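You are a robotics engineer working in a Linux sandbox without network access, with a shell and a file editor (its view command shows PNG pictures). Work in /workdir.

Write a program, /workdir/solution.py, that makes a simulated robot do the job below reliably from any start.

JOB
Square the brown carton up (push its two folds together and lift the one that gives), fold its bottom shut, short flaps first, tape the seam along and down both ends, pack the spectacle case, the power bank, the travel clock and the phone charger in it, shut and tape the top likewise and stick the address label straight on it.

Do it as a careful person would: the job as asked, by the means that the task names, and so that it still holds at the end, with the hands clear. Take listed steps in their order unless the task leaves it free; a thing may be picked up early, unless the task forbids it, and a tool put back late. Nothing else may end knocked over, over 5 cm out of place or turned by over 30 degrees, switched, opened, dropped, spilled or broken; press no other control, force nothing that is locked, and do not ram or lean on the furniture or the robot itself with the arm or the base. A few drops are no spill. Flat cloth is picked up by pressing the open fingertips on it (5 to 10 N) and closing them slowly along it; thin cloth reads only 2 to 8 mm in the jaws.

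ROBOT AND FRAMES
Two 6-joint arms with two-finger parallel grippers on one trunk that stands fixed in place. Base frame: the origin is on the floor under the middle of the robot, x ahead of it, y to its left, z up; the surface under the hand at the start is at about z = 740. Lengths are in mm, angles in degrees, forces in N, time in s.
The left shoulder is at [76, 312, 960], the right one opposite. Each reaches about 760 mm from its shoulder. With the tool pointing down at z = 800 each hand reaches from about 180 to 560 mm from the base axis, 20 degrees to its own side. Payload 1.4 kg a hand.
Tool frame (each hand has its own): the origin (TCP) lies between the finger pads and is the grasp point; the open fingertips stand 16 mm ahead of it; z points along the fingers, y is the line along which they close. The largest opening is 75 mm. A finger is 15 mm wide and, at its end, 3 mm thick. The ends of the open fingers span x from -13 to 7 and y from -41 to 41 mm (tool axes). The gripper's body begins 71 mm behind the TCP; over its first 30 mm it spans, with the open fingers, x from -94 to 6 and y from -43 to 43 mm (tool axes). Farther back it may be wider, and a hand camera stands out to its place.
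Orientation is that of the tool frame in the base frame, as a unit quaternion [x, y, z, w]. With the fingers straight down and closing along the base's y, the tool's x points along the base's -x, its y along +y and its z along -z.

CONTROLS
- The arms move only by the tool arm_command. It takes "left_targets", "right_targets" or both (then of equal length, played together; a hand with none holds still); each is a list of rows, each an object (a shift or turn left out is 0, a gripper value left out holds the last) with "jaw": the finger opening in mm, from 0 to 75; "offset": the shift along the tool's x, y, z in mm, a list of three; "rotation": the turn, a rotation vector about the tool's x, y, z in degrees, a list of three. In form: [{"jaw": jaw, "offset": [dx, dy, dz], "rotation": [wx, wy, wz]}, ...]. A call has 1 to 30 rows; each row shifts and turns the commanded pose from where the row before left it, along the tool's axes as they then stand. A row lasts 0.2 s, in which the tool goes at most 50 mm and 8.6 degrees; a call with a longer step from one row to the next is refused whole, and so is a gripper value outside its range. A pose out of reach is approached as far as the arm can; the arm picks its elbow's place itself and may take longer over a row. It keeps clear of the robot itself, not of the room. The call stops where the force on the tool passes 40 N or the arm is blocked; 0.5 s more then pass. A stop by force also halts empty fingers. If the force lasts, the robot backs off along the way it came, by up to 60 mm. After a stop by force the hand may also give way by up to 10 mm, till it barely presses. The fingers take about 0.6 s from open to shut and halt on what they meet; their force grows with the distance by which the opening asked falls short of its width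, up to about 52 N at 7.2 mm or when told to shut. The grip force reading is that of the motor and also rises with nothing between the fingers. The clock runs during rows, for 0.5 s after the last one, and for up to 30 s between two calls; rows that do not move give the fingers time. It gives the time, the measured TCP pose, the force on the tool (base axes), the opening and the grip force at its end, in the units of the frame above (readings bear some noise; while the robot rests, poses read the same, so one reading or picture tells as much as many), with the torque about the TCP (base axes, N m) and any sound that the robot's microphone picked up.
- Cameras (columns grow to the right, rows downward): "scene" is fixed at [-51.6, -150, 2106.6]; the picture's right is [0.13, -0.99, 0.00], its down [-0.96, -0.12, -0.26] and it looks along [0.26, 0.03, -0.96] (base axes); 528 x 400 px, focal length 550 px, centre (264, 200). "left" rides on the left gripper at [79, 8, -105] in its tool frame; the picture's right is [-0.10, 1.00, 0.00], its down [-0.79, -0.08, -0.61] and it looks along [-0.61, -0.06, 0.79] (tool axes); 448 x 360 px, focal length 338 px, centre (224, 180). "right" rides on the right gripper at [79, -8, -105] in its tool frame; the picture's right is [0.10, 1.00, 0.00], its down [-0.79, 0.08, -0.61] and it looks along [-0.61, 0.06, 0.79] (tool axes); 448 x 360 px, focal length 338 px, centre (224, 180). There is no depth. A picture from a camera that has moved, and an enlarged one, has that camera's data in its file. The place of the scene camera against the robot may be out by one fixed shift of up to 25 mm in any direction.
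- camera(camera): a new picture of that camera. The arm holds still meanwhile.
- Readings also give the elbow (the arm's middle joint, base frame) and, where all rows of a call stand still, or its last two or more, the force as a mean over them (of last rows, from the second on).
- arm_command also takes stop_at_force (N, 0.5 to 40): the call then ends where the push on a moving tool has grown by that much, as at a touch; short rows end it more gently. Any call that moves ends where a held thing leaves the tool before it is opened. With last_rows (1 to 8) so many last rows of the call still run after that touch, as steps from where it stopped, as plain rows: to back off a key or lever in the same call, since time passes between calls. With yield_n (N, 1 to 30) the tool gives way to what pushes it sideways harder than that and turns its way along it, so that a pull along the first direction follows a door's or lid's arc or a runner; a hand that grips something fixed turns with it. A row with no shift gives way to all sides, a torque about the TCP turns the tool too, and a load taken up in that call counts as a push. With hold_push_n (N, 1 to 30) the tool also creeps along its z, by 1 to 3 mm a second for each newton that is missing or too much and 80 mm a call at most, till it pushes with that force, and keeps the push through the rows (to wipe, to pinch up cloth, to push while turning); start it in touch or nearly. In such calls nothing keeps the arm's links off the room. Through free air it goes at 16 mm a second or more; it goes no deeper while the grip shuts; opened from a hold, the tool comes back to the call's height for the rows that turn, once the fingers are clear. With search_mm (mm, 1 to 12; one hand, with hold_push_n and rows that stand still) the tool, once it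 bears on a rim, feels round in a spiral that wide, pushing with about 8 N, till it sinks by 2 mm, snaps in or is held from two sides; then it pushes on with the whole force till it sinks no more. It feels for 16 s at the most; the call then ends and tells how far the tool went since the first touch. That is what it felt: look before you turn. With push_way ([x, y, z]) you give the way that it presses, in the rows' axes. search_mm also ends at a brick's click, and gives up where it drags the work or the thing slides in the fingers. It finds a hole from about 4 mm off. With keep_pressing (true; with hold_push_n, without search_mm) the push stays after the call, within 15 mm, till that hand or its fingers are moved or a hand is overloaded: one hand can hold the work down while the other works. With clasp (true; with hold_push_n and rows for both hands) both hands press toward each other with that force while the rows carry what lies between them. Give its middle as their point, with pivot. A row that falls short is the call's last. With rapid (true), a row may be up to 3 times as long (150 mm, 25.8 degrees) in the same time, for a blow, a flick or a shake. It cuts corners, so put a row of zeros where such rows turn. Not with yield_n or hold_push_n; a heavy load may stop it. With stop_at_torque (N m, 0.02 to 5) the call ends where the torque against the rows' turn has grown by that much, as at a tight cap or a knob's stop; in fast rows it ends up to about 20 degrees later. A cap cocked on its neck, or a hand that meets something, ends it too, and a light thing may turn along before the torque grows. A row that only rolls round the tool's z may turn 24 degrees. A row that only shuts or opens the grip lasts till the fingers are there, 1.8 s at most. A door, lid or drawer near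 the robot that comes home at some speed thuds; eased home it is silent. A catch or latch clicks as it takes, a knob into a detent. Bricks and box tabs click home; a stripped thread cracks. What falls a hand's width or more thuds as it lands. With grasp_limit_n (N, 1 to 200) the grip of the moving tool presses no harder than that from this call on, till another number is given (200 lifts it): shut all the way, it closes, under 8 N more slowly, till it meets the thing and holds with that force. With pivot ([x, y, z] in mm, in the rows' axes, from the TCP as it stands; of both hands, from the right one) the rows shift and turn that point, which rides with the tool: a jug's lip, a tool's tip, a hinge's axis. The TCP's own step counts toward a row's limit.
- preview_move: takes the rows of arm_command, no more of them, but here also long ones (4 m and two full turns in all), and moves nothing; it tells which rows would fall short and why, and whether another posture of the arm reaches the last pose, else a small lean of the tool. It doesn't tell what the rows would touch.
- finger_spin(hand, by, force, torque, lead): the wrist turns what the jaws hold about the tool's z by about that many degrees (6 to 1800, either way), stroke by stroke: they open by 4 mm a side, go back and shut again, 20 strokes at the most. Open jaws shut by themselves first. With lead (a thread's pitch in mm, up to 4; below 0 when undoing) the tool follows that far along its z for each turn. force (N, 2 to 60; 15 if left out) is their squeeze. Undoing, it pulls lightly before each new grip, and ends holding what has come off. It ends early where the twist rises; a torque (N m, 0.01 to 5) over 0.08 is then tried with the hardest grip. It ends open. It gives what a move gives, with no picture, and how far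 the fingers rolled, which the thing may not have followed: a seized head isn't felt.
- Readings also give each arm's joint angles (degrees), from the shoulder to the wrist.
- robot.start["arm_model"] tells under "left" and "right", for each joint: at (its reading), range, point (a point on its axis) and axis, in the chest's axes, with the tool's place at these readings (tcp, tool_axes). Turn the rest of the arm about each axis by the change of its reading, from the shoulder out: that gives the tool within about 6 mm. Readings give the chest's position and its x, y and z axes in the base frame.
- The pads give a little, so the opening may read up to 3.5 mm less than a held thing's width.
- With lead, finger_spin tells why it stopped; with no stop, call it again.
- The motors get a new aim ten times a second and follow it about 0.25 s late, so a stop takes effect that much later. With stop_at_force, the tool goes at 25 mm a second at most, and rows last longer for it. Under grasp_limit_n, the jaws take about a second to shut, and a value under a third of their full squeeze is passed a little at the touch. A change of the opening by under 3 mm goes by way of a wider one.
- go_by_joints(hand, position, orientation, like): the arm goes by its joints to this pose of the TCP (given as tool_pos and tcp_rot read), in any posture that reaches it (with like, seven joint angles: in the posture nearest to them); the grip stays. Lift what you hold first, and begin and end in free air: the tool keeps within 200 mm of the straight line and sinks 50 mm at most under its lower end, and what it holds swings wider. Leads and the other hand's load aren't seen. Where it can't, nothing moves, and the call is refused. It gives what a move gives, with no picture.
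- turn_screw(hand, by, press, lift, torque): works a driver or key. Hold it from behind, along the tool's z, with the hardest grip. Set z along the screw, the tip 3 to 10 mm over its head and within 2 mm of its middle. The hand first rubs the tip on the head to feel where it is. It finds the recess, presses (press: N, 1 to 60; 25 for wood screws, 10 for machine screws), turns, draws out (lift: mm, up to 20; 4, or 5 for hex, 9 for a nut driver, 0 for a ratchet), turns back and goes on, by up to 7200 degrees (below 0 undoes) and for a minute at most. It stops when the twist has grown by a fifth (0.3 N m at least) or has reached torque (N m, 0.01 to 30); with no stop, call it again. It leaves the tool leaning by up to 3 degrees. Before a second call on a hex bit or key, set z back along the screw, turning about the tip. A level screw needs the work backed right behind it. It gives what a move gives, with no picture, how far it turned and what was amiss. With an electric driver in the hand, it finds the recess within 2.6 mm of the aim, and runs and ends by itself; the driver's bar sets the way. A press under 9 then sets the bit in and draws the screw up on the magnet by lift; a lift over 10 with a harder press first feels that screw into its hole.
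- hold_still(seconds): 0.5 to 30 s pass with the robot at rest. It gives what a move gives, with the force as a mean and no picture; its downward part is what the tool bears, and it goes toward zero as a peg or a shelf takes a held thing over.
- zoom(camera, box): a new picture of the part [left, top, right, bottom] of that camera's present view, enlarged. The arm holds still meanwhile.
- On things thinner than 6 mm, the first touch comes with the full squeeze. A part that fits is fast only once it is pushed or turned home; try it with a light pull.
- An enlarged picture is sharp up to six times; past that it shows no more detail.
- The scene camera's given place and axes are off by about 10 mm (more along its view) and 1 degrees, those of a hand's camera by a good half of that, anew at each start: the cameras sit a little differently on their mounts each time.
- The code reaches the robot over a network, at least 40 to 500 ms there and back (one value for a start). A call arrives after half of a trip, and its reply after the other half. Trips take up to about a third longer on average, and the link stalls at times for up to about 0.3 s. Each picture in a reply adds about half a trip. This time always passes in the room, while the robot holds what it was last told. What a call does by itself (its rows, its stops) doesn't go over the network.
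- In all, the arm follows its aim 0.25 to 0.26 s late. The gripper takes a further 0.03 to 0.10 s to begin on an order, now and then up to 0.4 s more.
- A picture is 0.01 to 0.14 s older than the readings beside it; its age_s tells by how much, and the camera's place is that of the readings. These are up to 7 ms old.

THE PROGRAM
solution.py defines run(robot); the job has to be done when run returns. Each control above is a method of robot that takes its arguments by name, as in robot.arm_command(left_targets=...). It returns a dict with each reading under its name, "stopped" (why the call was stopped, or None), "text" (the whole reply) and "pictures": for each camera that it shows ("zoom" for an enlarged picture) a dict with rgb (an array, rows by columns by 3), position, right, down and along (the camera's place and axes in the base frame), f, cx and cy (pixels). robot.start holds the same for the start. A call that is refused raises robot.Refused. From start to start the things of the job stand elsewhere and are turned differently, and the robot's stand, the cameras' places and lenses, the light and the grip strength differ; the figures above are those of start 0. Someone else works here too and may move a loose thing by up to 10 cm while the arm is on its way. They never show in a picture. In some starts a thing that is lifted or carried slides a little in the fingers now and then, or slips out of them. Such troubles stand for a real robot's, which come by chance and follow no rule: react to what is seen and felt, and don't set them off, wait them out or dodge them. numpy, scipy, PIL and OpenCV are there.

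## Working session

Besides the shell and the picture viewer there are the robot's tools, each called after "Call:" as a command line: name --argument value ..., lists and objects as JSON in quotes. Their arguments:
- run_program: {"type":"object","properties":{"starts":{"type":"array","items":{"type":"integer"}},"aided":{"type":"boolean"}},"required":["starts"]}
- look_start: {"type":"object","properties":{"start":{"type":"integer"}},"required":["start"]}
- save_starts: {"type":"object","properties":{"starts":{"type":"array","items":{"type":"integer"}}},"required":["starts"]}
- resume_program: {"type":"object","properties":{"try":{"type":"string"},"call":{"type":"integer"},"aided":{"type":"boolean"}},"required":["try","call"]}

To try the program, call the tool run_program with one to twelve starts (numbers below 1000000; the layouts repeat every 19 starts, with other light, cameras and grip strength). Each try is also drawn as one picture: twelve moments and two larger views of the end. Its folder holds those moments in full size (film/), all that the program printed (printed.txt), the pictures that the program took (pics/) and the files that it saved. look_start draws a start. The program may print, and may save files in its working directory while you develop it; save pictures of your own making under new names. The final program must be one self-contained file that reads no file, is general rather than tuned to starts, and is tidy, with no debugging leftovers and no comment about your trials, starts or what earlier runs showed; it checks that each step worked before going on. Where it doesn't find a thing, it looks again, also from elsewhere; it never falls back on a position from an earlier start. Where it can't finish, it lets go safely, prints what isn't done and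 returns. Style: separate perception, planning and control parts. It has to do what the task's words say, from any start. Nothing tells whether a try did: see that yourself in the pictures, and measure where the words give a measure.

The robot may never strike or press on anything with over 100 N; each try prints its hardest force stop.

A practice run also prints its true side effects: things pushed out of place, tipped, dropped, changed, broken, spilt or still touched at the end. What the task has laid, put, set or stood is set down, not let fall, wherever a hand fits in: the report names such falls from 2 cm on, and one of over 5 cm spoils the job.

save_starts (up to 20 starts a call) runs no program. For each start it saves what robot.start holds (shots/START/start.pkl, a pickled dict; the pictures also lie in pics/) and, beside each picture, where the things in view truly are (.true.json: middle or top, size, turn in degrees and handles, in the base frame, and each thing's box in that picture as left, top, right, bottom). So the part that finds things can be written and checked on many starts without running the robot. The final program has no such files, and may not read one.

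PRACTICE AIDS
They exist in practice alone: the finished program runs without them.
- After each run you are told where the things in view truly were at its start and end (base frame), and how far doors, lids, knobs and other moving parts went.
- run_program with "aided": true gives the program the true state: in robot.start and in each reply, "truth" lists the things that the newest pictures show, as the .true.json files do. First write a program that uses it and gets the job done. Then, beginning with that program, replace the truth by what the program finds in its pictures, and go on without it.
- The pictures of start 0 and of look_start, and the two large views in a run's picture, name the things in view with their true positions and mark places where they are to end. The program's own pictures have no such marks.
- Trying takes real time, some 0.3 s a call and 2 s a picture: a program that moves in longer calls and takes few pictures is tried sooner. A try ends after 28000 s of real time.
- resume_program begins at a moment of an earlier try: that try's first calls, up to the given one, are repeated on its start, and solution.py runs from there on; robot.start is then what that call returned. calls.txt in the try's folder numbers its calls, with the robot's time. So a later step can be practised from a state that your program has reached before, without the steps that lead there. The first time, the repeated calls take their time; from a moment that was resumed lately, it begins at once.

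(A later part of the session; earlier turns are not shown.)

```bash
cd /workdir && cat src/70_job.py
```

```text
# ======================================================================================================
# THE JOB
# ======================================================================================================

class Job(Worker):
    """The steps of the job."""

    def __init__(self, robot):
        super().__init__(robot)
        self.station = None         # where the carton stands while it is worked on
        self.gun_home = None
        self.views = []             # the pictures taken for the calibration
        self.taped = set()          # the ends of the carton that have their strip
        self.labelling = None

    def calibrate(self):
        """Learns the arms' and the cameras' errors from pictures of the leaflet, and where that stands."""
        obstacles = self.planner.obstacles
        obstacles['unseen things'] = [Box(shift(600, 0, TABLE), vec(600, 1500, 100))]
        obstacles['leaflet'] = [Box(shift(830, -250, TABLE), vec(300, 350, 300))]
        obstacles['unseen back'] = [Box(shift(740, 0, 1000), vec(100, 1500, 900))]
        calibration, views, target = Calibration(self.hands), [], vec(600, -230, TABLE + 130)
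        for _ in range(3):
            tours = [self.planner.varied_look_postures(hand, target, 11) for hand in self.hands]
            for postures in zip(*tours):
                self.travel(dict(zip(self.hands, postures)), OPEN)
                views += self.driver.views(self.hands)
            matches = matched_features(views)
            miss = calibration.fit(views, matches)
            self.leaflet = find_leaflet(feature_points(views, matches, 0.8), 3, self.rng)
            dbg('cal', len(matches[0]), '%.2f' % miss, self.leaflet.pose[:3, 3], self.leaflet.half, self.leaflet.pose[:3, 2] * 10, T('carton leaflet'))
            if self.leaflet and len(matches[0]) > 1500 and miss < 0.8:
                obstacles['leaflet'] = [self.leaflet]
                obstacles['unseen back'] = [Box(shift(self.leaflet.pose[0, 3] + 210, 0, 1000), vec(100, 1500, 900))]
                self.views = views
                return
            target = self.leaflet.pose[:3, 3] if self.leaflet else target + (0, 200, 0)
        raise Setback('the cameras could not be calibrated')

    def leaflet_foot(self, y):
        """The x at which the leaflet meets the table."""
        normal, middle = self.leaflet.pose[:3, 2], self.leaflet.pose[:3, 3]
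        return middle[0] - normal[1:] @ (vec(y, TABLE) - middle[1:]) / normal[0]

    def survey(self):
        """Finds the table's edges and all the things."""
        views = self.sweep_table()
        Calibration(self.hands).fit(self.views + views, matched_features(self.views + views))
        self.views = []
        for hand in self.hands:
            hand.table_tint = table_tint([view for view in views if view.arm is hand])
        self.table = TableTop(views, self.leaflet.pose[0, 3] + 20)
        keep('survey', (views, self.leaflet))
        dbg('table', self.table.outline.min(0), self.table.outline.max(0))
        things = sorted((self.gun, self.feeder, *self.items), key=lambda thing: 'white' in thing.colours)
        missing = [thing for thing in things if not self.spot(thing, views)]
        if missing:
            self.seek(missing)
        self.gun_home = self.gun.pose
        middle = self.leaflet.pose[1, 3]
        rough, _ = find_carton(Carton(self.leaflet_foot(middle) - 170, middle), views, roam=120)
        self.note(rough)
        self.lay_out()

    def lay_out(self):
        """Chooses the carton's station: in reach of both arms, on the table, before the leaflet, beside the feeder."""
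        right_end = self.table.outline[:, 0, 1].min()
        self.planner.obstacles['unseen things'] = [Box(shift(700, right_end - 215, TABLE), vec(700, 200, 200))]
        for y in range(-122, -175, -4):
            x = next(x for x in range(415, 600, 5) if self.table.room([(x - WIDTH / 2, y)]) > 22)
            self.station = min(x, self.leaflet_foot(y) - WIDTH / 2 - 16), y, 1.5
            needed = Box(on_table(*self.station), vec(WIDTH / 2 + 25, LENGTH / 2 + CARD, TUBE))
            if min(needed.distance(box.corners()).min() for box in self.feeder.boxes()) > 8:
                break
        dbg('station', self.station)

    def needed_slide(self):
        """How far the flat carton has to go from the robot, and can go, before it is opened."""
        reach = np.vstack(self.carton.solids())[:, 0]
        return max(min(DECK_FRONT + 48 - reach.min(), self.leaflet_foot(self.carton.y) - 14 - reach.max()), 0)

    def make_room(self):
        """Moves aside the items that lie where the hands and the carton will need to be."""
        station = on_table(*self.station)
        zones = [Box(station @ shift(-20, -100), vec(125, 270, 200)), Box(station @ shift(-100), vec(100, 150, 200))]
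        for slid in (0, self.needed_slide()):
            fold = on_table(self.carton.x, self.carton.y, self.carton.yaw) @ shift(slid, Squaring.FOLD)
            zones += [Box(fold @ shift(25, -80), vec(90, 230, 200)), Box(fold @ shift(0, -100), vec(135, 140, 200))]
        for item in sorted(self.items, key=lambda item: -item.pose[1, 3]):
            if min(zone.distance(item.solids()[0]).min() for zone in zones) < 0:
                self.move_item(item, product(range(240, 560, 30), range(40, 400, 30)),
                               lambda pose: self.crowding(item, pose, zones) + norm(pose[:2, 3] - (340, 200)) / 200)

    def plan_squaring(self):
        slide = self.needed_slide()

        def paths(**settings):
            way = Squaring(self.carton, slide, **settings)
            return {self.left: [way.left(12, 40), way.left(12, 2), way.left(0, 2, -way.push(0) - 2 * UP),
                                way.left(angle=60), way.left(angle=95), way.left(150, 130, angle=95)],
                    self.right: [way.right(20, 40), way.right(20, 2), way.right(0, 8, way.push(0)),
                                 way.right(angle=60), way.right(angle=95), way.right(angle=140)]}

        settings = dict(x=(0, 12), left_tilt=(38, 8), left_late_tilt=(53, 4), left_lean=(-5, 15), right_tilt=(35, 5),
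                        right_lean=(-8, 12))
        chosen, cost = self.planner.best(paths, settings, ignore=('carton',), touching=('table',))
        dbg('squaring', slide, chosen, cost)
        return Squaring(self.carton, slide, **chosen)

    def square_up(self):
        """Pushes the folds together, lifts the right one and carries it well past square, as the card springs back."""
        left, right, move = self.left, self.right, self.driver.move
        self.see_carton(self.carton)
        way = self.plan_squaring()
        height = wanted = (8, 9.3, 7, 8.5)[self.failures]   # of the right fingertips: they have to meet the upper card

        def tips():
            return place(inv(way.frame), [left.tip, right.tip])

        def at_fold(out, angle, force=(0, 0, 0)):
            return way.right(out, right_level + np.interp(angle, (0, 90), (height, -2)), force, angle)

        self.travel({left: way.left(12, 45), right: way.right(16, 45)}, 0)
        move({left: way.left(12, 12), right: way.right(16, 12)}, BRISK)
        move({left: way.left(12, -2, (0, 0, -3)), right: way.right(16, -2, (0, 0, -3))}, CREEP, rest=1)
        (_, stop, left_level), (_, _, right_level) = tips()
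        dbg('levels', tips().ravel())
        clear, way.left_fold = 16 + stop - way.left_fold, stop
        self.possible = [way.opened_to(corner) for corner in (2, 25, 55, 87)]
        for _ in range(5):
            move({right: [at_fold(clear, way.first_angle), at_fold(-3, way.first_angle, (0, 2, 0))]}, CREEP)
            too_high = height + right.error()[2] - wanted
            dbg('contact', tips().ravel(), height, too_high)
            if abs(too_high) < 1.2:
                break
            height -= 0.8 * too_high
        out = np.clip(stop - tips()[1, 1] - LENGTH - WIDTH * cos(way.first_angle), -4, 12)
        for angle in way.stages():
            push = way.push(angle)
            move({left: way.left(0, left_level, -push - 2 * UP, angle), right: at_fold(out, angle, push)}, rest=angle < 15)
            radius = norm((tips()[1] - tips()[0])[1:] + (LENGTH + 2, 0))
            dbg(angle, radius, tips().ravel(), tr())
            if radius > WIDTH + 12:
                move({right: at_fold(out, way.first_angle, push)})
                raise Setback('the fold did not give')
            if radius < WIDTH - 18:
                raise Setback('the fingers slid off the fold')

        def over(angle, force):
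            return at_fold(out, angle, force * unit(vec(0, cos(angle), -sin(angle) - 2 * (angle > 136))))

        self.note(way.opened_to(87))
        move({right: over(95, 4)})
        move({left: [left.here(), left.here().moved(along(way.frame, 0, 25, 50))]})
        move({left: way.left(135, 130, angle=95)}, BRISK)
        move({right: [over(angle, 4 - (angle > 136)) for angle in (105, 115, 125, 135, 141, 146)]})
        dbg('over', tips().ravel(), tr())
        self.driver.wait(16)
        move({right: [over(angle, 0) for angle in (135, 125, 105, 85)]})
        move({right: right.aim.moved(along(way.frame, 0, -50, 40))})
        self.see_carton(self.carton, loose=(10,), others=self.possible[:3])
        if self.carton.corner < 78:
            raise Setback('the carton sprang back')

    def stationed(self, carton, turned=0.0):
        """The carton as it would be at its station, drawn back from there if it would touch the leaflet."""
        x, y, yaw = self.station
        placed = replace(carton, x=x, y=y, yaw=yaw + turned, corner=90.0)
        return replace(placed, x=x + min(self.leaflet_foot(y) - 10 - np.vstack(placed.solids())[:, 0].max(), 0))

    def at_station(self, slack=1.0):
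        wanted = self.stationed(self.carton)
        distance, angle = apart(self.carton.pose, wanted.pose)
        cramped = self.carton.x < min(wanted.x - 6 * slack, DECK_FRONT + 242)
        return distance < 12 * slack and angle < 2 * slack and abs(self.carton.corner - 90) < 4 and not cramped

    def set_straight(self, slack=1.0):
        """Clasps the carton and sets it down again till it stands square at its station."""
        for _ in range(3):
            if not self.at_station(slack):
                self.tumble(0)

    def tumble(self, angle=90, **outcome):
        """Turns the carton over by an angle and sets it down at its station."""
        if angle and self.carton.lying == outcome['lying']:
            return

        def way_for(yaw, **settings):
            return Tumble(self.carton, self.stationed(replace(self.carton, **outcome), yaw * angle / 90), angle, **settings)

        def paths(**settings):
            way = way_for(**settings)
            return self.both(lambda side: way.approach(side)[:1] + way.carry(side)[::2] + way.leave(side)[2:])

        def penalty(**settings):
            turning, landing = way_for(**settings).swept()
            return sum(2 * shortfall(box.distance(turning).min(), 8 + angle / 6) + shortfall(box.distance(landing).min(), 8)
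                       for box in (self.leaflet, DECK, *self.feeder.boxes()))

        settings = dict(Tumble.SETTINGS, yaw=(0, 14))
        if self.carton.lying and not angle:
            settings['middle'] = (-55, 8)       # one fingertip over the other keeps the end walls upright
        chosen, cost = self.planner.best(paths, settings, penalty, ignore=('carton',))
        dbg('tumble', chosen, cost)
        if cost > 15 and angle and not self.at_station(2):
            self.tumble(0)
            return self.tumble(angle, **outcome)
        way = way_for(**chosen)
        self.travel(self.both(lambda side: way.approach(side)[0]), way.JAW)
        self.driver.move(self.both(lambda side: way.approach(side)[1:] + way.carry(side)[:2]))
        dbg('span', norm(self.left.tip - self.right.tip), self.left.error(), self.right.error(), tr())
        if abs(norm(self.left.tip - self.right.tip) - way.SPAN) > 20:
            self.driver.move(self.both(lambda side: way.carry(side)[:1] + way.approach(side)[::-1]))
            raise Setback('the hands missed the carton')
        self.possible = [way.after, self.stationed(self.carton)]
        self.driver.move(self.both(lambda side: way.carry(side)[2:-2]), 70)
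        dbg('turned', norm(self.left.tip - self.right.tip), self.left.error(), self.right.error(), tr())
        self.driver.move(self.both(lambda side: way.carry(side)[-2:]), CREEP)
        dbg('down', norm(self.left.tip - self.right.tip), self.left.error(), self.right.error(), tr())
        self.driver.move(self.both(way.leave))
        self.see_carton(way.after, loose=(5,), others=self.possible[1:] if angle else ())
        if self.carton.lying != way.after.lying:
            raise Setback('the carton did not turn over')

    def shift_gun(self, pose_for, settings, paths_for=lambda pose: []):
        """Lifts the gun a little and lays it down at the best of the poses that some settings give."""
        def way_for(tilt, roll, last_roll, **others):
            return gun_grip(tilt, roll), gun_grip(tilt, last_roll), pose_for(**others)

        def paths(**chosen):
            grip, last_grip, pose = way_for(**chosen)
            return {self.right: [Aim(at, Gun.JAW).moved(up * UP) for at in (self.gun.pose @ grip, pose @ last_grip)
                                 for up in (0, self.HOVER)] + paths_for(pose)}

        def plan():
            chosen, cost = self.planner.best(
                paths, dict(tilt=(0, 15), roll=(0, 10), last_roll=(0, 6), **settings),
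                lambda **chosen: self.gun_crowding(way_for(**chosen)[2]), ignore=(self.gun.name,), touching=('table',), alone=True)
            dbg('gun shift', chosen, cost)
            return way_for(**chosen)

        _, last_grip, pose = self.pick_up(self.right, self.gun, plan)
        self.set_down(self.right, self.gun, last_grip, pose)

    def gun_crowding(self, pose):
        centres, radii = place(pose, Gun.SPHERES[:, :3]), Gun.SPHERES[:, 3]
        flat = on_table(self.carton.x, self.carton.y, self.carton.yaw)
        others = [self.leaflet, DECK, *self.planner.obstacles['unseen things'],
                  Box(on_table(*self.station), vec(130, 250, 200)), Box(flat, vec(110, Squaring.FOLD + 85, 200))]
        return (shortfall(self.table.room([place(pose, Gun.MASS_CENTRE)]), 40)
                + shortfall(min((box.distance(centres) - radii).min() for box in others), 25))

    def ready_gun(self):
        """Turns the gun on the table, if need be, so that the wrist can take it the way round that taping needs."""
        def taking(pose):
            return [Aim(pose @ Taping.GRIP, Gun.JAW).moved(up * UP) for up in (0, self.HOVER)]

        def pose_for(x, y, turned):
            return shift(x, y) @ self.gun.pose @ shift(*Gun.ROLL) @ rz(turned) @ shift(*-vec(*Gun.ROLL))

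        strain = self.planner.strain({self.right: taking(self.gun.pose)}, (self.gun.name,), ('table',), alone=True)
        if strain + self.gun_crowding(self.gun.pose) > 1:
< truncated lines 263-286 >
... self.hands if hand.side in sides])
        self.driver.wait(8)
        went_down = [hand.side for hand in self.hands if norm(hand.error()) < 30]
        self.driver.move(self.both(way.leave))
        dbg('left', went_down, tr())
        self.see_carton(way.folded_to(way.RESTING, went_down), loose=(3, 15, 15), others=way.half_done() * (len(went_down) < 2))
        if not all(map(folding(self.carton).is_set, way.FLAPS)):
            raise Setback('a flap did not go down')

    def push_flaps(self, way, hands):
        """Pushes the flaps of some hands in, stage by stage, and harder where they catch."""
        reached = {hand: -90.0 for hand in hands}
        for angle, force in way.STAGES:
            for extra in way.HARDER.get(angle, (0,)):
                if min(reached.values()) < 0.9 * angle or (angle > 60 and not extra):
                    self.driver.move({hand: way.aim(hand.side, angle + 3 * extra, force + extra * way.SHARE[hand.side],
                                                    square_to=reached[hand] + (12 if extra else 25)) for hand in hands})
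                    reached = {hand: way.reached(hand.side, hand.tip) for hand in hands}
                    dbg((angle, force + extra), np.array([*reached.values()]), self.left.error(), self.right.error(), tr())
            if angle in way.HARDER and min(reached.values()) < 0.65 * angle:
                self.driver.move({hand: [way.aim(hand.side, reached[hand]), way.aim(hand.side, 0), way.approach(hand.side)]
                                  for hand in hands})
                raise Setback('a flap is caught')

    def hold_shut(self):
        """Presses both long flaps down with the left fingers, one on each side of the seam."""
        if self.carton.flaps == SHUT:
            self.see_carton(replace(self.carton, flaps=AJAR), loose=(3, 15, 15))
        self.set_straight()
        chosen, cost = self.planner.best(lambda **settings: {self.left: holding_down(self.carton, **settings)},
                                         dict(tilt=(42, 5)), ignore=('carton',), alone=True)
        dbg('hold', chosen, cost)
        first, *further = holding_down(self.carton, **chosen)
        self.travel({self.left: first}, first.jaw)
        for aim in further:
            self.driver.move({self.left: aim})
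            dbg('hold', self.left.error(), tr())
        if abs(self.left.error()[2]) > 12:
            raise Setback('the flaps do not lie flat')
        self.see_carton(replace(self.carton, flaps=SHUT), hands=[self.right])
        self.possible = [replace(self.carton, flaps=AJAR)]

    def roll(self, aims, speed=SLOW, laying=True):
        """Rolls the gun along a part of its way. The tape is heard to rip off the roll as it is laid, and to snap if it parts."""
        self.driver.move({self.right: aims}, speed, rest=1)
        dbg('roll', place(inv(self.carton.top), place(self.right.pose, self.right.aim.at)), self.right.error(), ''.join(s[0] for s in self.driver.sounds), tr())
        if norm(self.right.error()) > 20:
            raise Setback('the roller left its way')
        if 'snap' in self.driver.sounds or (laying and 'rip' not in self.driver.sounds):
            raise Setback('the tape did not run on')
        if laying:
            self.driver.sounds.clear()

    def tape(self, end):
        """Lays one strip up the right wall, along the seam and down the left wall."""
        if end not in self.taped:
            self.hold_shut()
            way = self.plan_taping()
            self.pick_up(self.right, self.gun, lambda: (way.grip,))
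            far, near = way.approach()
            self.travel({self.right: far}, speed=1.5 * BRISK)
            self.driver.move({self.right: near})
            self.driver.settle(self.right, tolerance=1.5)
            self.lay_strip(way)
            self.taped.add(end)
            self.travel({self.right: way.aim(-60, 70, -20)}, speed=1.5 * BRISK)
            self.set_down(self.right, self.gun, way.grip, self.gun.pose)
        self.see_carton(replace(self.carton, flaps=SHUT))
        dbg('taped', '%.2f' % taped_share(self.carton_views, self.carton))
        if taped_share(self.carton_views, self.carton) < 0.75:
            self.taped.remove(end)
            raise Setback('the seam is not covered')

    def lay_strip(self, way):
        left, right, move = self.left, self.right, self.driver.move
        (over, *pinning), (easing, *parting) = way.pinning(), way.parting()
        self.driver.sounds.clear()
        move({right: way.up_the_wall()[:3]}, rest=1)
        self.roll(way.up_the_wall()[3:], 1.5 * CREEP)
        self.roll(way.onto_the_top(), 1.5 * CREEP, laying=False)
        self.driver.settle(right, tolerance=3)
        self.roll(way.first_half())
        move({left: [left.here(), left.here().moved((0, 25, 35))]})
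        self.stand_aside(left)
        self.roll(way.second_half())
        self.roll(way.off_the_top(), CREEP, laying=False)
        self.travel({left: over}, 0)
        move({left: pinning})
        self.roll(way.down_the_wall()[:2], 1.5 * CREEP)
        move({right: way.down_the_wall()[2:]}, 1.5 * CREEP, rest=1)
        dbg('end', right.error(), self.driver.sounds)
        move({right: easing})
        move({left: [left.here(), over]})
        self.stand_aside(left)
        move({right: parting})
        dbg('parted', right.error(), self.driver.sounds)
        if 'snap' not in self.driver.sounds:
            raise Setback('the tape did not part')

    def plan_taping(self):
        def paths(**settings):
            way = Taping(self.carton, **settings)
            self.right.load = self.gun.load(way.grip)
            over, _, pressing = way.pinning()
            return {self.left: [aside(1), aside(1), over, pressing, pressing, pressing],
                    self.right: [way.up_the_wall()[1], *way.off_the_top()[::3], *way.down_the_wall()[::2], way.parting()[0]]}

        chosen, cost = self.planner.best(paths, Taping.SETTINGS, ignore=(self.gun.name,), touching=('carton', 'table'))
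        dbg('taping', chosen, cost)
        self.right.load = Load()
        return Taping(self.carton, **chosen)

    def in_carton(self, item):
        x, y, _ = place(inv(self.carton.pose), item.pose[:3, 3])
        return abs(x) < WIDTH / 2 and abs(y) < LENGTH / 2

    def hand_over(self, item, grip):
        """The left hand lays an item where the right one can take it by a grip."""
        def penalty(pose):
            return (self.crowding(item, pose, room=25) + self.best_side(self.right, item, pose, grip)[1]
                    + (norm(pose[:2, 3] - (320, 70)) / 60) ** 2)

        self.move_item(item, self.BETWEEN_HANDS, penalty)

    def pack(self, item):
        """Sets an item down in its place in the carton."""
        if self.in_carton(item):
            return
        right, move = self.right, self.driver.move
        chosen, cost = self.planner.best(lambda yaw: {right: Packing(self.carton, item, yaw).way_in()},
                                         dict(yaw=(0, 2.5)), ignore=('carton', *Packing.SLOTS), alone=True)
        dbg('packing', item.name, chosen, cost)
        way = Packing(self.carton, item, **chosen)

        def plan():
            if self.best_side(right, item, item.pose, way.grip)[1] > 3:
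                self.hand_over(item, way.grip)
            self.stand_aside(self.left)
            return self.best_side(right, item, item.pose, way.grip)

        self.pick_up(right, item, plan)
        entry, *further = way.way_in()
        self.travel({right: entry}, speed=1.5 * BRISK, rest=3)
        self.driver.settle(right, tolerance=2)
        move({right: further}, 1.5 * SLOW)
        self.driver.settle(right, tolerance=2)
        move({right: way.aim(-5)}, 1.5 * CREEP)
        dbg('placed', right.error(), tr(item.name, 'brown carton'))
        if right.error()[2] > 16 + 8 * self.failures:
            move({right: way.way_in()[::-1]})
            raise Setback(f'the {item.name} does not go down into its place')
        right.load, item.pose = Load(), way.pose
        if self.driver.grip(right, item.width + 7) < item.width + 5.5:
            self.driver.grip(right, right.width - 1.5)      # or the fingers would wedge in the carton
        move({right: further[-1]})
        if item is self.items[0]:
            move({right: way.making_room()})
        move({right: [further[0], entry]}, BRISK)
        dbg('out', tr(item.name, 'brown carton'))
        self.note(item)
        self.see_carton(self.carton)
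        self.check_packed(item)

    def check_packed(self, item):
        corners, = item.solids()
        dbg('seen', '%.2f' % seen_share(self.carton_views, corners, item.colours))
        if seen_share(self.carton_views, corners, item.colours) < 0.2:
            from_above = self.look({self.right: (corners[::5], item.pose[:3, 3] + 400 * UP)})
            if seen_share(from_above, corners, item.colours) < 0.2:
                self.lost.append(item)
                raise Setback(f'the {item.name} is not seen in its place')

    def plan_labelling(self):
        plans = []
        for flip in (-1, 1):
            def paths(**settings):
                way = Labelling(self.feeder, flip, **settings)
                return {self.left: way.to_feeder() + way.from_feeder() + way.laying(self.carton) + way.leaving(self.carton)}

            chosen, cost = self.planner.best(paths, Labelling.SETTINGS, ignore=(self.feeder.name, 'carton'), alone=True)
            dbg('label', flip, chosen, cost)
            plans.append((Labelling(self.feeder, flip, **chosen), cost))
        return min(plans, key=lambda plan: plan[1])[0]

    def take_label(self):
        """Peels the label off the feeder with the left hand."""
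        left, right, move = self.left, self.right, self.driver.move
        self.stand_aside(right)
        self.inspect(left, self.feeder)
        way = self.labelling = self.plan_labelling()
        first, *further = way.to_feeder()
        self.travel({left: first}, first.jaw, rest=3)
        move({left: further})
        self.driver.settle(left)
        self.driver.grip(left, 0)
        move({left: way.from_feeder()})
        dbg('taken', tr('address label'))
        left.load, held = way.load(), way.in_fingers(left.pose)
        views = self.look({right: (held, held.mean(axis=0) + (30, -200, 220))})
        dbg('held', '%.2f' % seen_share(views, held, self.feeder.colours))
        keep('label', (views, held))
        if seen_share(views, held, self.feeder.colours) < 0.15 and self.spot(self.feeder, views, near=50):
            left.load = Load()
            raise Setback('the label did not come off the feeder')

    def lay_label(self):
        """The left hand lays the label on the top, and the right one pins its far end while the left lets go."""
        left, right, move, way = self.left, self.right, self.driver.move, self.labelling
        if not left.load:
            return
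        self.stand_aside(right)
        first, *further = way.laying(self.carton)
        self.travel({left: first}, speed=BRISK, rest=3)
        self.driver.settle(left)
        move({left: further}, CREEP)
        left.load = Load()
        dbg('laid', left.error(), tr('address label', 'brown carton'))
        over, near, pressing = self.plan_pressing(way.target(self.carton), 38)
        self.travel({right: over}, 0)
        move({right: [near, pressing]})
        self.driver.grip(left, 10)
        move({left: way.leaving(self.carton)}, CREEP)
        dbg('left', left.error(), tr('address label', 'brown carton'))
        self.stand_aside(left)
        move({right: [near, over]})
        self.press_along(way.target(self.carton), (0, -38))

    def plan_pressing(self, label_pose, x):
        chosen, cost = self.planner.best(lambda **settings: {self.right: pressing_on(label_pose, x, **settings)},
                                         dict(tilt=(25, 10), lean=(-10, 15)), touching=('carton',))
        dbg('press', chosen, cost)
        return pressing_on(label_pose, x, **chosen)

    def press_along(self, label_pose, places):
        for x in places:
            over, near, pressing = self.plan_pressing(label_pose, x)
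            self.travel({self.right: over}, 0)
            self.driver.move({self.right: [near, pressing]}, rest=2)
            self.driver.move({self.right: [near, over]})
        dbg('pressed', tr('address label', 'brown carton'))

    def check_label(self):
        self.see_carton(self.carton)
        label = Feeder.label_at(self.carton.top[2, 3] - TABLE)
        label.pose = self.labelling.target(self.carton) @ shift(z=-label.high[2])
        pose, quality = find_thing(label, self.carton_views, where=lambda spot: norm(spot - label.pose[:2, 3]) < 60)
        dbg('label', '%.2f' % quality, pose is not None and (place(inv(self.carton.top), pose[:3, 3]), heading(inv(label.pose) @ pose)))
        if quality < 0.45:
            raise Setback('the label is not seen on the carton')
        if abs(wrap(heading(inv(label.pose) @ pose), 180)) > 10:
            raise Setback('the label is askew')

    def steps(self):
        def shutting(end):
            return [(f'folding the short {end} flaps', lambda: self.fold(ShortFolding)),
                    (f'folding the long {end} flaps', lambda: self.fold(LongFolding)),
                    (f'taping the {end}', lambda: self.tape(end))]

        return [('calibrating', self.calibrate), ('finding the things', self.survey), ('making room', self.make_room),
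                ('laying the tape gun ready', self.ready_gun), ('squaring the carton up', self.square_up),
                ('standing it up', lambda: self.tumble(lying=False)), *shutting('bottom'),
                ('laying the carton down', lambda: self.tumble(lying=True, other_end_shut=True, flaps=UPRIGHT)),
                ('standing it on its bottom', lambda: self.tumble(lying=False)),
                *[(f'packing the {item.name}', lambda item=item: self.pack(item)) for item in self.items],
                *shutting('top'), ('taking the label', self.take_label), ('sticking the label on', self.lay_label),
                ('laying the tape gun back', self.return_gun), ('checking the label', self.check_label),
                ('taking the hands clear', lambda: self.stand_aside(*self.hands))]

    def give_up(self):
        """Lets go safely and leaves the place as tidy as it can."""
        for act in (self.recover, *[self.return_gun] * (self.gun_home is not None), lambda: self.stand_aside(*self.hands)):
            with suppress(Setback, self.driver.robot.Refused):
                act()


def run(robot):
    job = Job(robot)
    steps = job.steps()
    for number, (_, step) in enumerate(steps):
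        try:
            job.attempt(step)
        except Setback as setback:
            job.give_up()
            print(f'Stopped, as {setback}. Not done: ' + ', '.join(name for name, _ in steps[number:]) + '.')
            return
    print('The carton is packed, taped and labelled.')
```

```bash
cd /workdir && sed -n 255,292p src/70_job.py; ps aux | grep -c dryrun; ls -la /tmp/dry15.txt
```

```text
        def taking(pose):
            return [Aim(pose @ Taping.GRIP, Gun.JAW).moved(up * UP) for up in (0, self.HOVER)]

        def pose_for(x, y, turned):
            return shift(x, y) @ self.gun.pose @ shift(*Gun.ROLL) @ rz(turned) @ shift(*-vec(*Gun.ROLL))

        strain = self.planner.strain({self.right: taking(self.gun.pose)}, (self.gun.name,), ('table',), alone=True)
        if strain + self.gun_crowding(self.gun.pose) > 1:
            self.shift_gun(pose_for, dict(x=(0, 60), y=(0, 60), turned=(20, 30)), lambda pose: taking(pose @ rz(-3)))

    def return_gun(self):
        """Lays the gun back as it was found."""
        for _ in range(3):
            self.inspect(self.right, self.gun)
            distance, angle = apart(self.gun.pose @ shift(*Gun.MASS_CENTRE), self.gun_home @ shift(*Gun.MASS_CENTRE))
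            if distance < 20 and angle < 10:
                return
            self.shift_gun(lambda: self.gun_home, {})
        raise Setback('the tape gun does not stay in its place')

    def fold(self, folding):
        """Folds two opposite flaps in, far and long enough for their creases to take a set."""
        self.set_straight(1 if self.carton.other_end_shut else 2)
        chosen, cost = self.planner.best(lambda **settings: self.both(folding(self.carton, **settings).outline),
                                         folding.SETTINGS, lambda **settings: folding(self.carton, **settings).penalty(),
                                         ignore=('carton',))
        dbg('fold', chosen, cost)
        way = folding(self.carton, **chosen)
        self.travel(self.both(way.approach), 0)
        self.possible = [way.folded_to(way.RESTING), *way.half_done()]
        for sides in way.turns():
            self.push_flaps(way, [hand for hand in self.hands if hand.side in sides])
        self.driver.wait(8)
        went_down = [hand.side for hand in self.hands if norm(hand.error()) < 30]
        self.driver.move(self.both(way.leave))
        dbg('left', went_down, tr())
        self.see_carton(way.folded_to(way.RESTING, went_down), loose=(3, 15, 15), others=way.half_done() * (len(went_down) < 2))
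        if not all(map(folding(self.carton).is_set, way.FLAPS)):
2
-rw-r--r-- 1 agent agent 0 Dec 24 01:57 /tmp/dry15.txt
```

```bash
cd /workdir && cat src/55_movements.py
```

```text
def tip_aim(frame, point, attitude, jaw=None, force=(0, 0, 0)):
    """An aim with the fingertips at a point. The point, the attitude and the force are given in a frame."""
    return Aim(frame @ shift(*point) @ attitude @ shift(*-TIP), jaw, along(frame, *force))


def aside(side):
    """Where a hand is out of the way, up and out to its own side."""
    return Aim(shift(270, 380 * side, 1020) @ ry(-15) @ DOWN, 0)


def shortfall(value, wanted):
    """A cost for a clearance in mm that is less than wanted."""
    return max(wanted - value, 0) ** 2 / 12


def item_grip(item, quarters, tilt=0.0, roll=0.0, offset=0.0):
    """The tool's pose in an item's frame for a grip across it, with the fingertips just clear of the table."""
    return rz(90 * quarters) @ shift(offset, 0, 21.5 + item.size[2] / 10 + 0.45 * abs(roll)) @ rx(roll) @ ry(tilt) @ DOWN


class Squaring:
    """The left fingertips stop the carton's left fold while the right ones lift the other and carry it over.

    As it begins to open, both slide it away from the robot by `slide`, or its flaps would catch under the deck.
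    """

    FOLD = (LENGTH + WIDTH) / 2
    ANGLES, FORCES = (0, 5, 12, 19, 28, 40, 60, 75, 90), (15, 15, 15, 14, 11, 8, 4, 3, 3)

    def __init__(self, carton, slide, x, left_tilt, left_late_tilt, left_lean, right_tilt, right_lean):
        self.carton, self.slide, self.x = carton, slide, x
        self.first_angle = carton.corner if carton.corner > 7 else 0.0
        self.frame = on_table(carton.x, carton.y, carton.yaw) @ shift(x)
        self.left_tilts, self.left_lean = (left_tilt, left_late_tilt), left_lean
        self.right_attitude = rx(right_tilt) @ ry(right_lean) @ DOWN
        self.left_fold = (LENGTH + WIDTH * cos(self.first_angle)) / 2

    def slid(self, angle):
        return np.interp(angle - self.first_angle, (4, 12), (0, self.slide))

    def left(self, out=0.0, up=0.0, force=(0, 0, 0), angle=0.0):
        late = np.interp(angle, (35, 60), (0, 1))
        attitude = rx(-np.interp(late, (0, 1), self.left_tilts)) @ ry(self.left_lean) @ DOWN
        return tip_aim(self.frame, (self.slid(angle), self.left_fold + out, up + 2 * late), attitude, 0, force)

    def right(self, out=0.0, up=0.0, force=(0, 0, 0), angle=0.0):
        point = (self.slid(angle), self.left_fold - LENGTH - WIDTH * cos(angle) - out, WIDTH * sin(angle) + up)
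        return tip_aim(self.frame, point, self.right_attitude, 0, force)

    def push(self, angle):
        """The force along the line from the right fold to the left one. With less, the whole carton would rise."""
        return np.interp(angle, self.ANGLES, self.FORCES) * unit(vec(0, LENGTH + WIDTH * cos(angle), -WIDTH * sin(angle)))

    def stages(self):
        return [self.first_angle] + [angle for angle in self.ANGLES if angle > self.first_angle + 3]

    def opened_to(self, corner):
        x, y, _ = place(self.frame, (self.slide - self.x, self.left_fold - 5 - (LENGTH + WIDTH * cos(corner)) / 2, 0))
        return replace(self.carton, x=x, y=y, corner=corner)


class Tumble:
    """Both hands clasp the carton's end walls, turn it over by an angle, away from the robot, and set it down."""

    JAW, CLASP, SPAN = 62.0, 7.0, LENGTH + 14
    TILTS = {1: 57.0, -1: 53.0}         # any steeper, and the hands' bodies would meet the walls
    SETTINGS = dict(middle=(-20, 20), skew=(0, 12), short_by=(0, 9), x=(0, 12), z=(0, 12), turning_x=(0, 25))

    def __init__(self, before, after, angle, middle, skew, short_by, x, z, turning_x):
        self.before, self.after, self.angle, self.turning_x = before, after, angle, turning_x
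        self.sweep = max(angle - abs(short_by), 0)      # the carton tips the rest of the way as it is set down
        self.first = {side: middle + side * skew - self.sweep / 2 for side in self.TILTS}
        self.spot = x, z
        self.corners = place(inv(shift(*before.pose[:3, 3]) @ rz(before.yaw)), np.vstack(before.solids()))
        self.edge = self.corners[place(ry(45), self.corners)[:, 2].argmin()]

    def frame(self, station):
        """The level frame in the carton's middle, placed as if the carton rolled home over its lower edge."""
        x, y, yaw, angle, lift = station
        ahead = (place(ry(self.angle), self.edge) - place(ry(max(angle, self.angle - 30)), self.edge))[0]
        return on_table(x, y, yaw) @ shift(ahead * (angle > 0), 0, lift - place(ry(angle), self.corners)[:, 2].min())

    def aim(self, side, station, out=0.0, up=0.0, clasp=0.0):
        angle = station[3]
        point = place(ry(angle), (self.spot[0], side * (LENGTH / 2 + CARD + 2 + out), self.spot[1])) + up * UP
        attitude = ry(self.first[side] + min(angle, self.sweep)) @ rx(-side * self.TILTS[side]) @ rz(-90) @ DOWN
        return tip_aim(self.frame(station), point, attitude, self.JAW, (0, -side * clasp, 0.08 * clasp))

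    def stations(self):
        """Place, angle turned and height over the table, from the clasp to the setting down."""
        a, b = self.before, self.after
        turning = [(b.x + self.turning_x * min(3 - 3 * share, 1), b.y, a.yaw + share * (b.yaw - a.yaw), share * self.sweep, 22)
                   for share in np.linspace(0.1, 1, 6)]
        return [(a.x, a.y, a.yaw, 0, 0), (a.x, a.y, a.yaw, 0, 28), *turning,
                (b.x, b.y, b.yaw, self.sweep, 14), (b.x, b.y, b.yaw, self.sweep, 0), (b.x, b.y, b.yaw, self.angle, -1)]

    def swept(self):
        """The places that the carton's corners pass as it turns, and those as it is set down."""
        places = [place(self.frame(station) @ ry(station[3]), self.corners) for station in self.stations()]
        return np.vstack(places[2:-4]), np.vstack(places[-4:])

    def approach(self, side):
        return [self.aim(side, self.stations()[0], *away) for away in ((45, 35), (22, 0), (0, 0))]

    def carry(self, side):
        return [self.aim(side, station, clasp=self.CLASP) for station in self.stations()]

    def leave(self, side):
        return [self.aim(side, self.stations()[-1], *away) for away in ((0, 2), (22, 5), (45, 25))]


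class Folding:
    """Each hand's shut fingers fold one of two opposite flaps in, so that their pushes cancel."""

    REACH = 52.0        # from the crease to the fingertips
    FLAPS, RESTING = {}, 0.0
    STAGES = ()         # angles, each with the force to push with
    HARDER = {}         # the extra forces to try at a stage where the flaps catch on the edges of those under them
    SHARE = {1: 1.0, -1: 0.4}       # each hand's part of these; the softer right arm would shoot off its flap

    def __init__(self, carton, **settings):
        self.carton, self.settings = carton, settings

    def stance(self, side, angle):
        """The fingertips' shift along the crease and the tool's attitude, in the carton's axes."""
        raise NotImplementedError

    def aim(self, side, angle, force=0.0, off=0.0, square_to=180.0):
        """The fingertips on a flap at an angle. If the flap lags, the force is square to a smaller angle."""
        flap, pushed = (inv(self.carton.pose) @ self.carton.flap(self.FLAPS[side], at) for at in (angle, min(angle, square_to)))
        aside, attitude = self.stance(side, angle)
        resting = self.carton.flaps[self.FLAPS[side]]
        if resting > 12 and angle > 0:
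            force *= np.interp(angle, (resting, 1.5 * resting), (0, 1))
        return tip_aim(self.carton.pose, place(flap, (4 + off, 0, self.REACH)) + aside, attitude, 0, along(pushed, -force))

    def is_set(self, side):
        return self.carton.flaps[self.FLAPS[side]] > self.RESTING - 12

    def turns(self):
        """The sides that go through the stages together."""
        return [list(self.FLAPS)]

    def half_done(self):
        """The states, as far as they can be told apart by sight, in which a flap has stayed up."""
        return []

    def reached(self, side, tip):
        """The angle to which fingertips at some place have folded their flap."""
        out, _, up = place(inv(self.carton.flap(self.FLAPS[side], 0)), tip)
        return wrap(atan2(4 - out, up) - 90) + 90

    def approach(self, side):
        return self.aim(side, self.STAGES[0][0], off=10).moved(35 * UP)

    def outline(self, side):
        return [self.approach(side)] + [self.aim(side, *stage) for stage in self.STAGES]

    def leave(self, side):
        back = [self.aim(side, angle) for angle, _ in self.STAGES[-2::-1] if angle > self.RESTING - 45]
        return back + [back[-1].moved(35 * UP)]

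    def folded_to(self, angle, sides=(1, -1)):
        return replace(self.carton, flaps=tuple(angle if which in map(self.FLAPS.get, sides) else before
                                                for which, before in enumerate(self.carton.flaps)))

    def penalty(self):
        """A cost for coming close to the carton with more than the fingers' ends."""
        gaps = {side: [] for side in self.FLAPS}
        for angle, _ in self.STAGES[::-3]:
            boxes = self.folded_to(angle).flap_boxes()
            for side in self.FLAPS:
                spheres = hand_spheres(side, 0)[6:]
                centres = place(self.aim(side, angle).pose, spheres[:, :3])
                gaps[side] += [(box.distance(centres) - spheres[:, 3]).min() for box in boxes]
        return sum(shortfall(min(own), 6) for own in gaps.values())


class ShortFolding(Folding):
    FLAPS, RESTING = {1: LEFT, -1: RIGHT}, 88.0
    REACH = 56.0
    STAGES = ((-25, 0), (0, 0), (14, 2.5), (32, 4), (52, 4.3), (75, 4.3), (100, 4), (120, 4), (138, 4), (154, 4))
    HARDER, SHARE = {32: (0, 1, 2)}, {1: 1.0, -1: 1.0}
    SETTINGS = dict(x=(-25, 12), left_lean=(-5, 8), right_lean=(-5, 8), left_tilt=(10, 5), right_tilt=(8, 5))

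    def stance(self, side, angle):
        hand = 'left' if side > 0 else 'right'
        tilt = np.interp(angle, (0, 100, 154), (35, 26, self.settings[hand + '_tilt']))
        return (self.settings['x'], 0, 0), rx(-side * tilt) @ ry(self.settings[hand + '_lean']) @ DOWN

    def aim(self, side, angle, force=0.0, off=0.0, square_to=180.0):
        """If only the other flap is still up, a hand braces its wall against the other hand's push."""
        if self.is_set(side) and not self.is_set(-side):
            return super().aim(side, 0, force * max(cos(angle), 0), off + 20 * (angle < 0)).moved(-(self.REACH + 14) * UP)
        return super().aim(side, angle, force, off, square_to)


class LongFolding(Folding):
    FLAPS, RESTING = {1: NEAR, -1: FAR}, 52.0
    STAGES = ((-18, 0), (0, 0), (12, 4), (26, 7), (36, 8), (50, 7.3), (68, 6.6), (84, 7), (91, 10))
    HARDER = {36: (0, 1.3, 2.6, 4, 5.5, 7), 50: (0, 2, 4), 68: (0, 2, 4)}
    SETTINGS = dict(y=(0, 15), left_tilt=(42, 8), left_lean=(-18, 4), first_tilt=(48, 10), last_tilt=(42, 8),
                    first_lean=(17, 4), last_lean=(12, 8))

    def stance(self, side, angle):
        """The hands lean away from their flaps, so that the fingertips touch first."""
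        chosen = self.settings
        tilt, lean = chosen['left_tilt'], chosen['left_lean']
        if side < 0:
            tilt = np.interp(angle, (12, 84), (chosen['first_tilt'], chosen['last_tilt']))
            lean = np.interp(angle, (0, 20), (chosen['first_lean'], chosen['last_lean']))
        lean *= np.interp(angle, (-18, 0), (0.2 + 0.2 * side, 1))
        return (0, chosen['y'], 0), ry(lean) @ rx(-side * tilt) @ rz(-90 * side) @ DOWN

    def turns(self):
        """A flap that is set already goes first, and its hand holds the carton for the other."""
        if self.is_set(1) == self.is_set(-1):
            return super().turns()
        return [[side] for side in sorted(self.FLAPS, key=self.is_set, reverse=True)]

    def half_done(self):
        return [replace(self.carton, flaps=(*pair, *self.carton.flaps[2:]))
                for pair in ((self.RESTING, 18), (18, self.RESTING), (18, 18))]


def holding_down(carton, tilt):
    """The left hand's way down onto the half shut long flaps, near the left end of the seam."""
    return [tip_aim(carton.top, (0, 85, height), rx(-tilt) @ rz(-90) @ DOWN, jaw, -force * UP)
            for height, jaw, force in ((85, 72, 0), (38, 72, 0), (22, 60, 7), (8, 44, 13), (1, 36, 18))]


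def gun_grip(tilt, roll=0.0, turned=False):
    """The tool's pose in the gun's frame for a grip on the handle. Turned, the fingers' narrow side faces the roll."""
    x, z = (-195, Gun.MIDDLE - 7) if turned else (-208 - 0.6 * max(tilt, 0), Gun.MIDDLE - 2)
    return shift(x, 30.8, z + 0.2 * abs(roll)) @ rz(2.2 + 180 * turned) @ rx(roll) @ ry(tilt) @ DOWN


class Taping:
    """The roller's way up the right wall, along the seam and down the left wall.

    The soft arm cannot press on an edge without slipping off it, so the roller rounds each edge as its push fades.
    """

    SETTINGS = dict(tilt=(4, 5), last_lean=(82, 6), drift=(5, 5),
                    x=(-55, 8), y=(10, 35), yaw=(-68, 25), pitch=(-30, 12), roll=(25, 35))
    GRIP = gun_grip(4, turned=True)
    STANDING = ry(90) @ rx(180)         # the gun with its roller down and the roll to the right
    EDGE = LENGTH / 2 + CARD
    WALL, TOP, LOW = EDGE + Gun.ROLLER_RADIUS, Gun.ROLLER_RADIUS, -48.0     # places of the roller's axis

    def __init__(self, carton, tilt, last_lean, drift, x, y, yaw, pitch, roll):
        self.frame, self.grip, self.last_lean = carton.top, gun_grip(tilt, turned=True), last_lean
        self.drift = drift      # away from the robot at the left wall, where the wrist comes close to the deck
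        self.pinned_at, self.pinning_attitude = (x, y), rz(yaw) @ ry(pitch) @ rz(roll) @ DOWN

    def aim(self, y, z, lean, along_seam=0.0, down=0.0):
        x = np.interp(y, (25, self.WALL, self.WALL + 4), (0, self.drift, self.drift + 7))
        gun = self.frame @ shift(x, y, z) @ rx(-lean) @ self.STANDING @ shift(*-Gun.ROLLER)
        roller = tuple(place(inv(self.grip), Gun.ROLLER))
        return Aim(gun @ self.grip, None, along(self.frame, 0, along_seam, -down), roller)

    def approach(self):
        return [self.aim(-self.WALL - off, self.LOW, -35) for off in (70, 12)]

    def up_the_wall(self):
        return [self.aim(-self.WALL, z, -35, push)
                for z, push in ((self.LOW, 0), (self.LOW, 6), (-34, 5.5), (-15, 4.5), (-5, 3), (-2, 0.5))]

    def onto_the_top(self):
        return [self.aim(2 - self.WALL, self.TOP + 2, -22), self.aim(9 - self.EDGE, self.TOP + 6, -12)]

    def first_half(self):
        """As far as is needed for the strip to keep the flaps shut."""
        return [self.aim(y, self.TOP, lean, 0.6, 5.5) for y, lean in ((15 - self.EDGE, -12), (25, -15))]

    def second_half(self):
        return [self.aim(self.EDGE - 22, self.TOP, 50, down=5.5)]

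    def off_the_top(self):
        return [self.aim(self.EDGE - 9, self.TOP, 55, down=3), self.aim(self.EDGE - 3, self.TOP, 76),
                self.aim(self.WALL + 1, -5, self.last_lean), self.aim(self.WALL + 1, -16, self.last_lean)]

    def down_the_wall(self):
        return [self.aim(self.WALL, z, self.last_lean, -4.5) for z in (-19, -38, self.LOW - 8)]

    def parting(self):
        """Draws the gun off the left wall till the tape parts."""
        return [self.aim(self.WALL + off, self.LOW - 8, lean)
                for off, lean in ((4, self.last_lean), (12, 60), (50, 40), (100, 20), (125, 10))]

    def pinning(self):
        """The left fingertips' way, over the right arm, down onto the near flap, to keep the carton from sliding."""
        return [tip_aim(self.frame, (*self.pinned_at, up), self.pinning_attitude, 0, -force * UP)
                for up, force in ((35, 0), (2, 0), (0, 13))]


@dataclass
class Slot:
    """An item's place in the carton, and how the hand has to grip it and lean to fit in with it."""
    place: tuple
    offset: float
    tilt: float = 0.0
    roll: float = 0.0


class Packing:
    """The right hand's way into the open carton with an item. The slots are clear of the short flaps' swing."""

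    FLOOR = 2 * CARD + 0.6
    SLOTS = {'spectacle case': Slot((27, 0, 0), 7, roll=10), 'power bank': Slot((-19, -43, 0), -28, -6),
             'travel clock': Slot((-19, 41, 0), 15, 12), 'phone charger': Slot((-18, -4, 24), 3)}

    def __init__(self, carton, item, yaw):
        slot = self.SLOTS[item.name]
        self.grip, self.yaw = item_grip(item, 0, slot.tilt, 0, slot.offset), yaw
        self.frame = on_table(carton.x, carton.y, carton.yaw) @ shift(z=self.FLOOR)
        self.pose = self.frame @ shift(*slot.place) @ rz(yaw - 90)
        self.held = self.pose @ shift(z=0.4 * item.size[1] * sin(slot.roll)) @ rx(slot.roll)
        self.inward = along(self.frame, -14 * np.sign(slot.place[0]), 8 - slot.tilt)
        self.heights = vec(LONG_WALL + FLAP + 18, 75, 48) - slot.place[2]

    def aim(self, up, off_the_walls=False):
        return Aim(self.held @ self.grip, at=(0, 0, 0)).moved(up * UP + off_the_walls * self.inward)

    def way_in(self):
        return [self.aim(up, off) for up, off in zip(self.heights, (True, True, False))]

    def making_room(self):
        """The shut fingers' way to slide the spectacle case up to the far wall, where the open hand does not fit."""
        return [tip_aim(self.frame, (x, -3, z), ry(-7) @ rz(self.yaw - 90) @ DOWN, 0)
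                for x, z in ((10, 56), (-14, 52), (-14, 17), (20, 17), (8, 20), (8, 70))]


class Labelling:
    """The left hand takes the label by its free edge and lays it, drooping end first, beside the seam."""

    SETTINGS = dict(pitch=(27, 3), skew=(0, 12), roll=(0, 6), y=(0, 15))

    def __init__(self, feeder, flip, pitch, skew, roll, y):
        self.edge = feeder.pose @ shift(-Feeder.LABEL[0] / 2, 0, Feeder.LABEL[2])
        self.attitude, self.roll, self.y = ry(pitch) @ rz(skew) @ ry(90) @ rz(90 * flip), roll, y

    def target(self, carton):
        return carton.top @ shift(-28, self.y) @ rz(-90)

    def to_feeder(self):
        return [Aim(self.edge @ shift(x, 0, z) @ self.attitude @ rz(self.roll), 40) for x, z in ((-55, 22), (-1, 7))]

    def from_feeder(self):
        return [Aim(self.edge @ shift(x, 0, z) @ self.attitude @ rz(self.roll)) for x, z in ((-22, 13), (-75, 25), (-95, 95))]

    def in_fingers(self, tool):
        """The corners of the part of the held label that droops ahead of the fingers."""
        return place(tool @ inv(self.attitude), [(reach, y, -0.7 * reach) for reach in (25, 85) for y in (-30, 30)])

    def load(self):
        drooping = [(reach, y, -0.7 * reach) for reach in (25, 55, 85) for y in (-22, 22)]
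        return Load(np.column_stack([place(inv(self.attitude), drooping), np.full(len(drooping), 16)]))

    def laying(self, carton):
        return [Aim(self.target(carton) @ shift(x, 0, z) @ self.attitude)
                for x, z in ((-39, 110), (-39, 78), (-55, 51), (-65, 34), (-67, 21))]

    def leaving(self, carton):
        return [Aim(self.target(carton) @ shift(x, 0, z) @ self.attitude) for x, z in ((-85, 20), (-105, 24), (-115, 55))]


def pressing_on(label_pose, x, tilt, lean):
    """The right fingertips' way down onto a point along the label."""
    attitude = rz(90) @ rx(tilt) @ ry(lean) @ DOWN
    return [tip_aim(label_pose, (x, 0, up), attitude, 0, -force * UP) for up, force in ((30, 0), (2, 0), (0, 9))]
```

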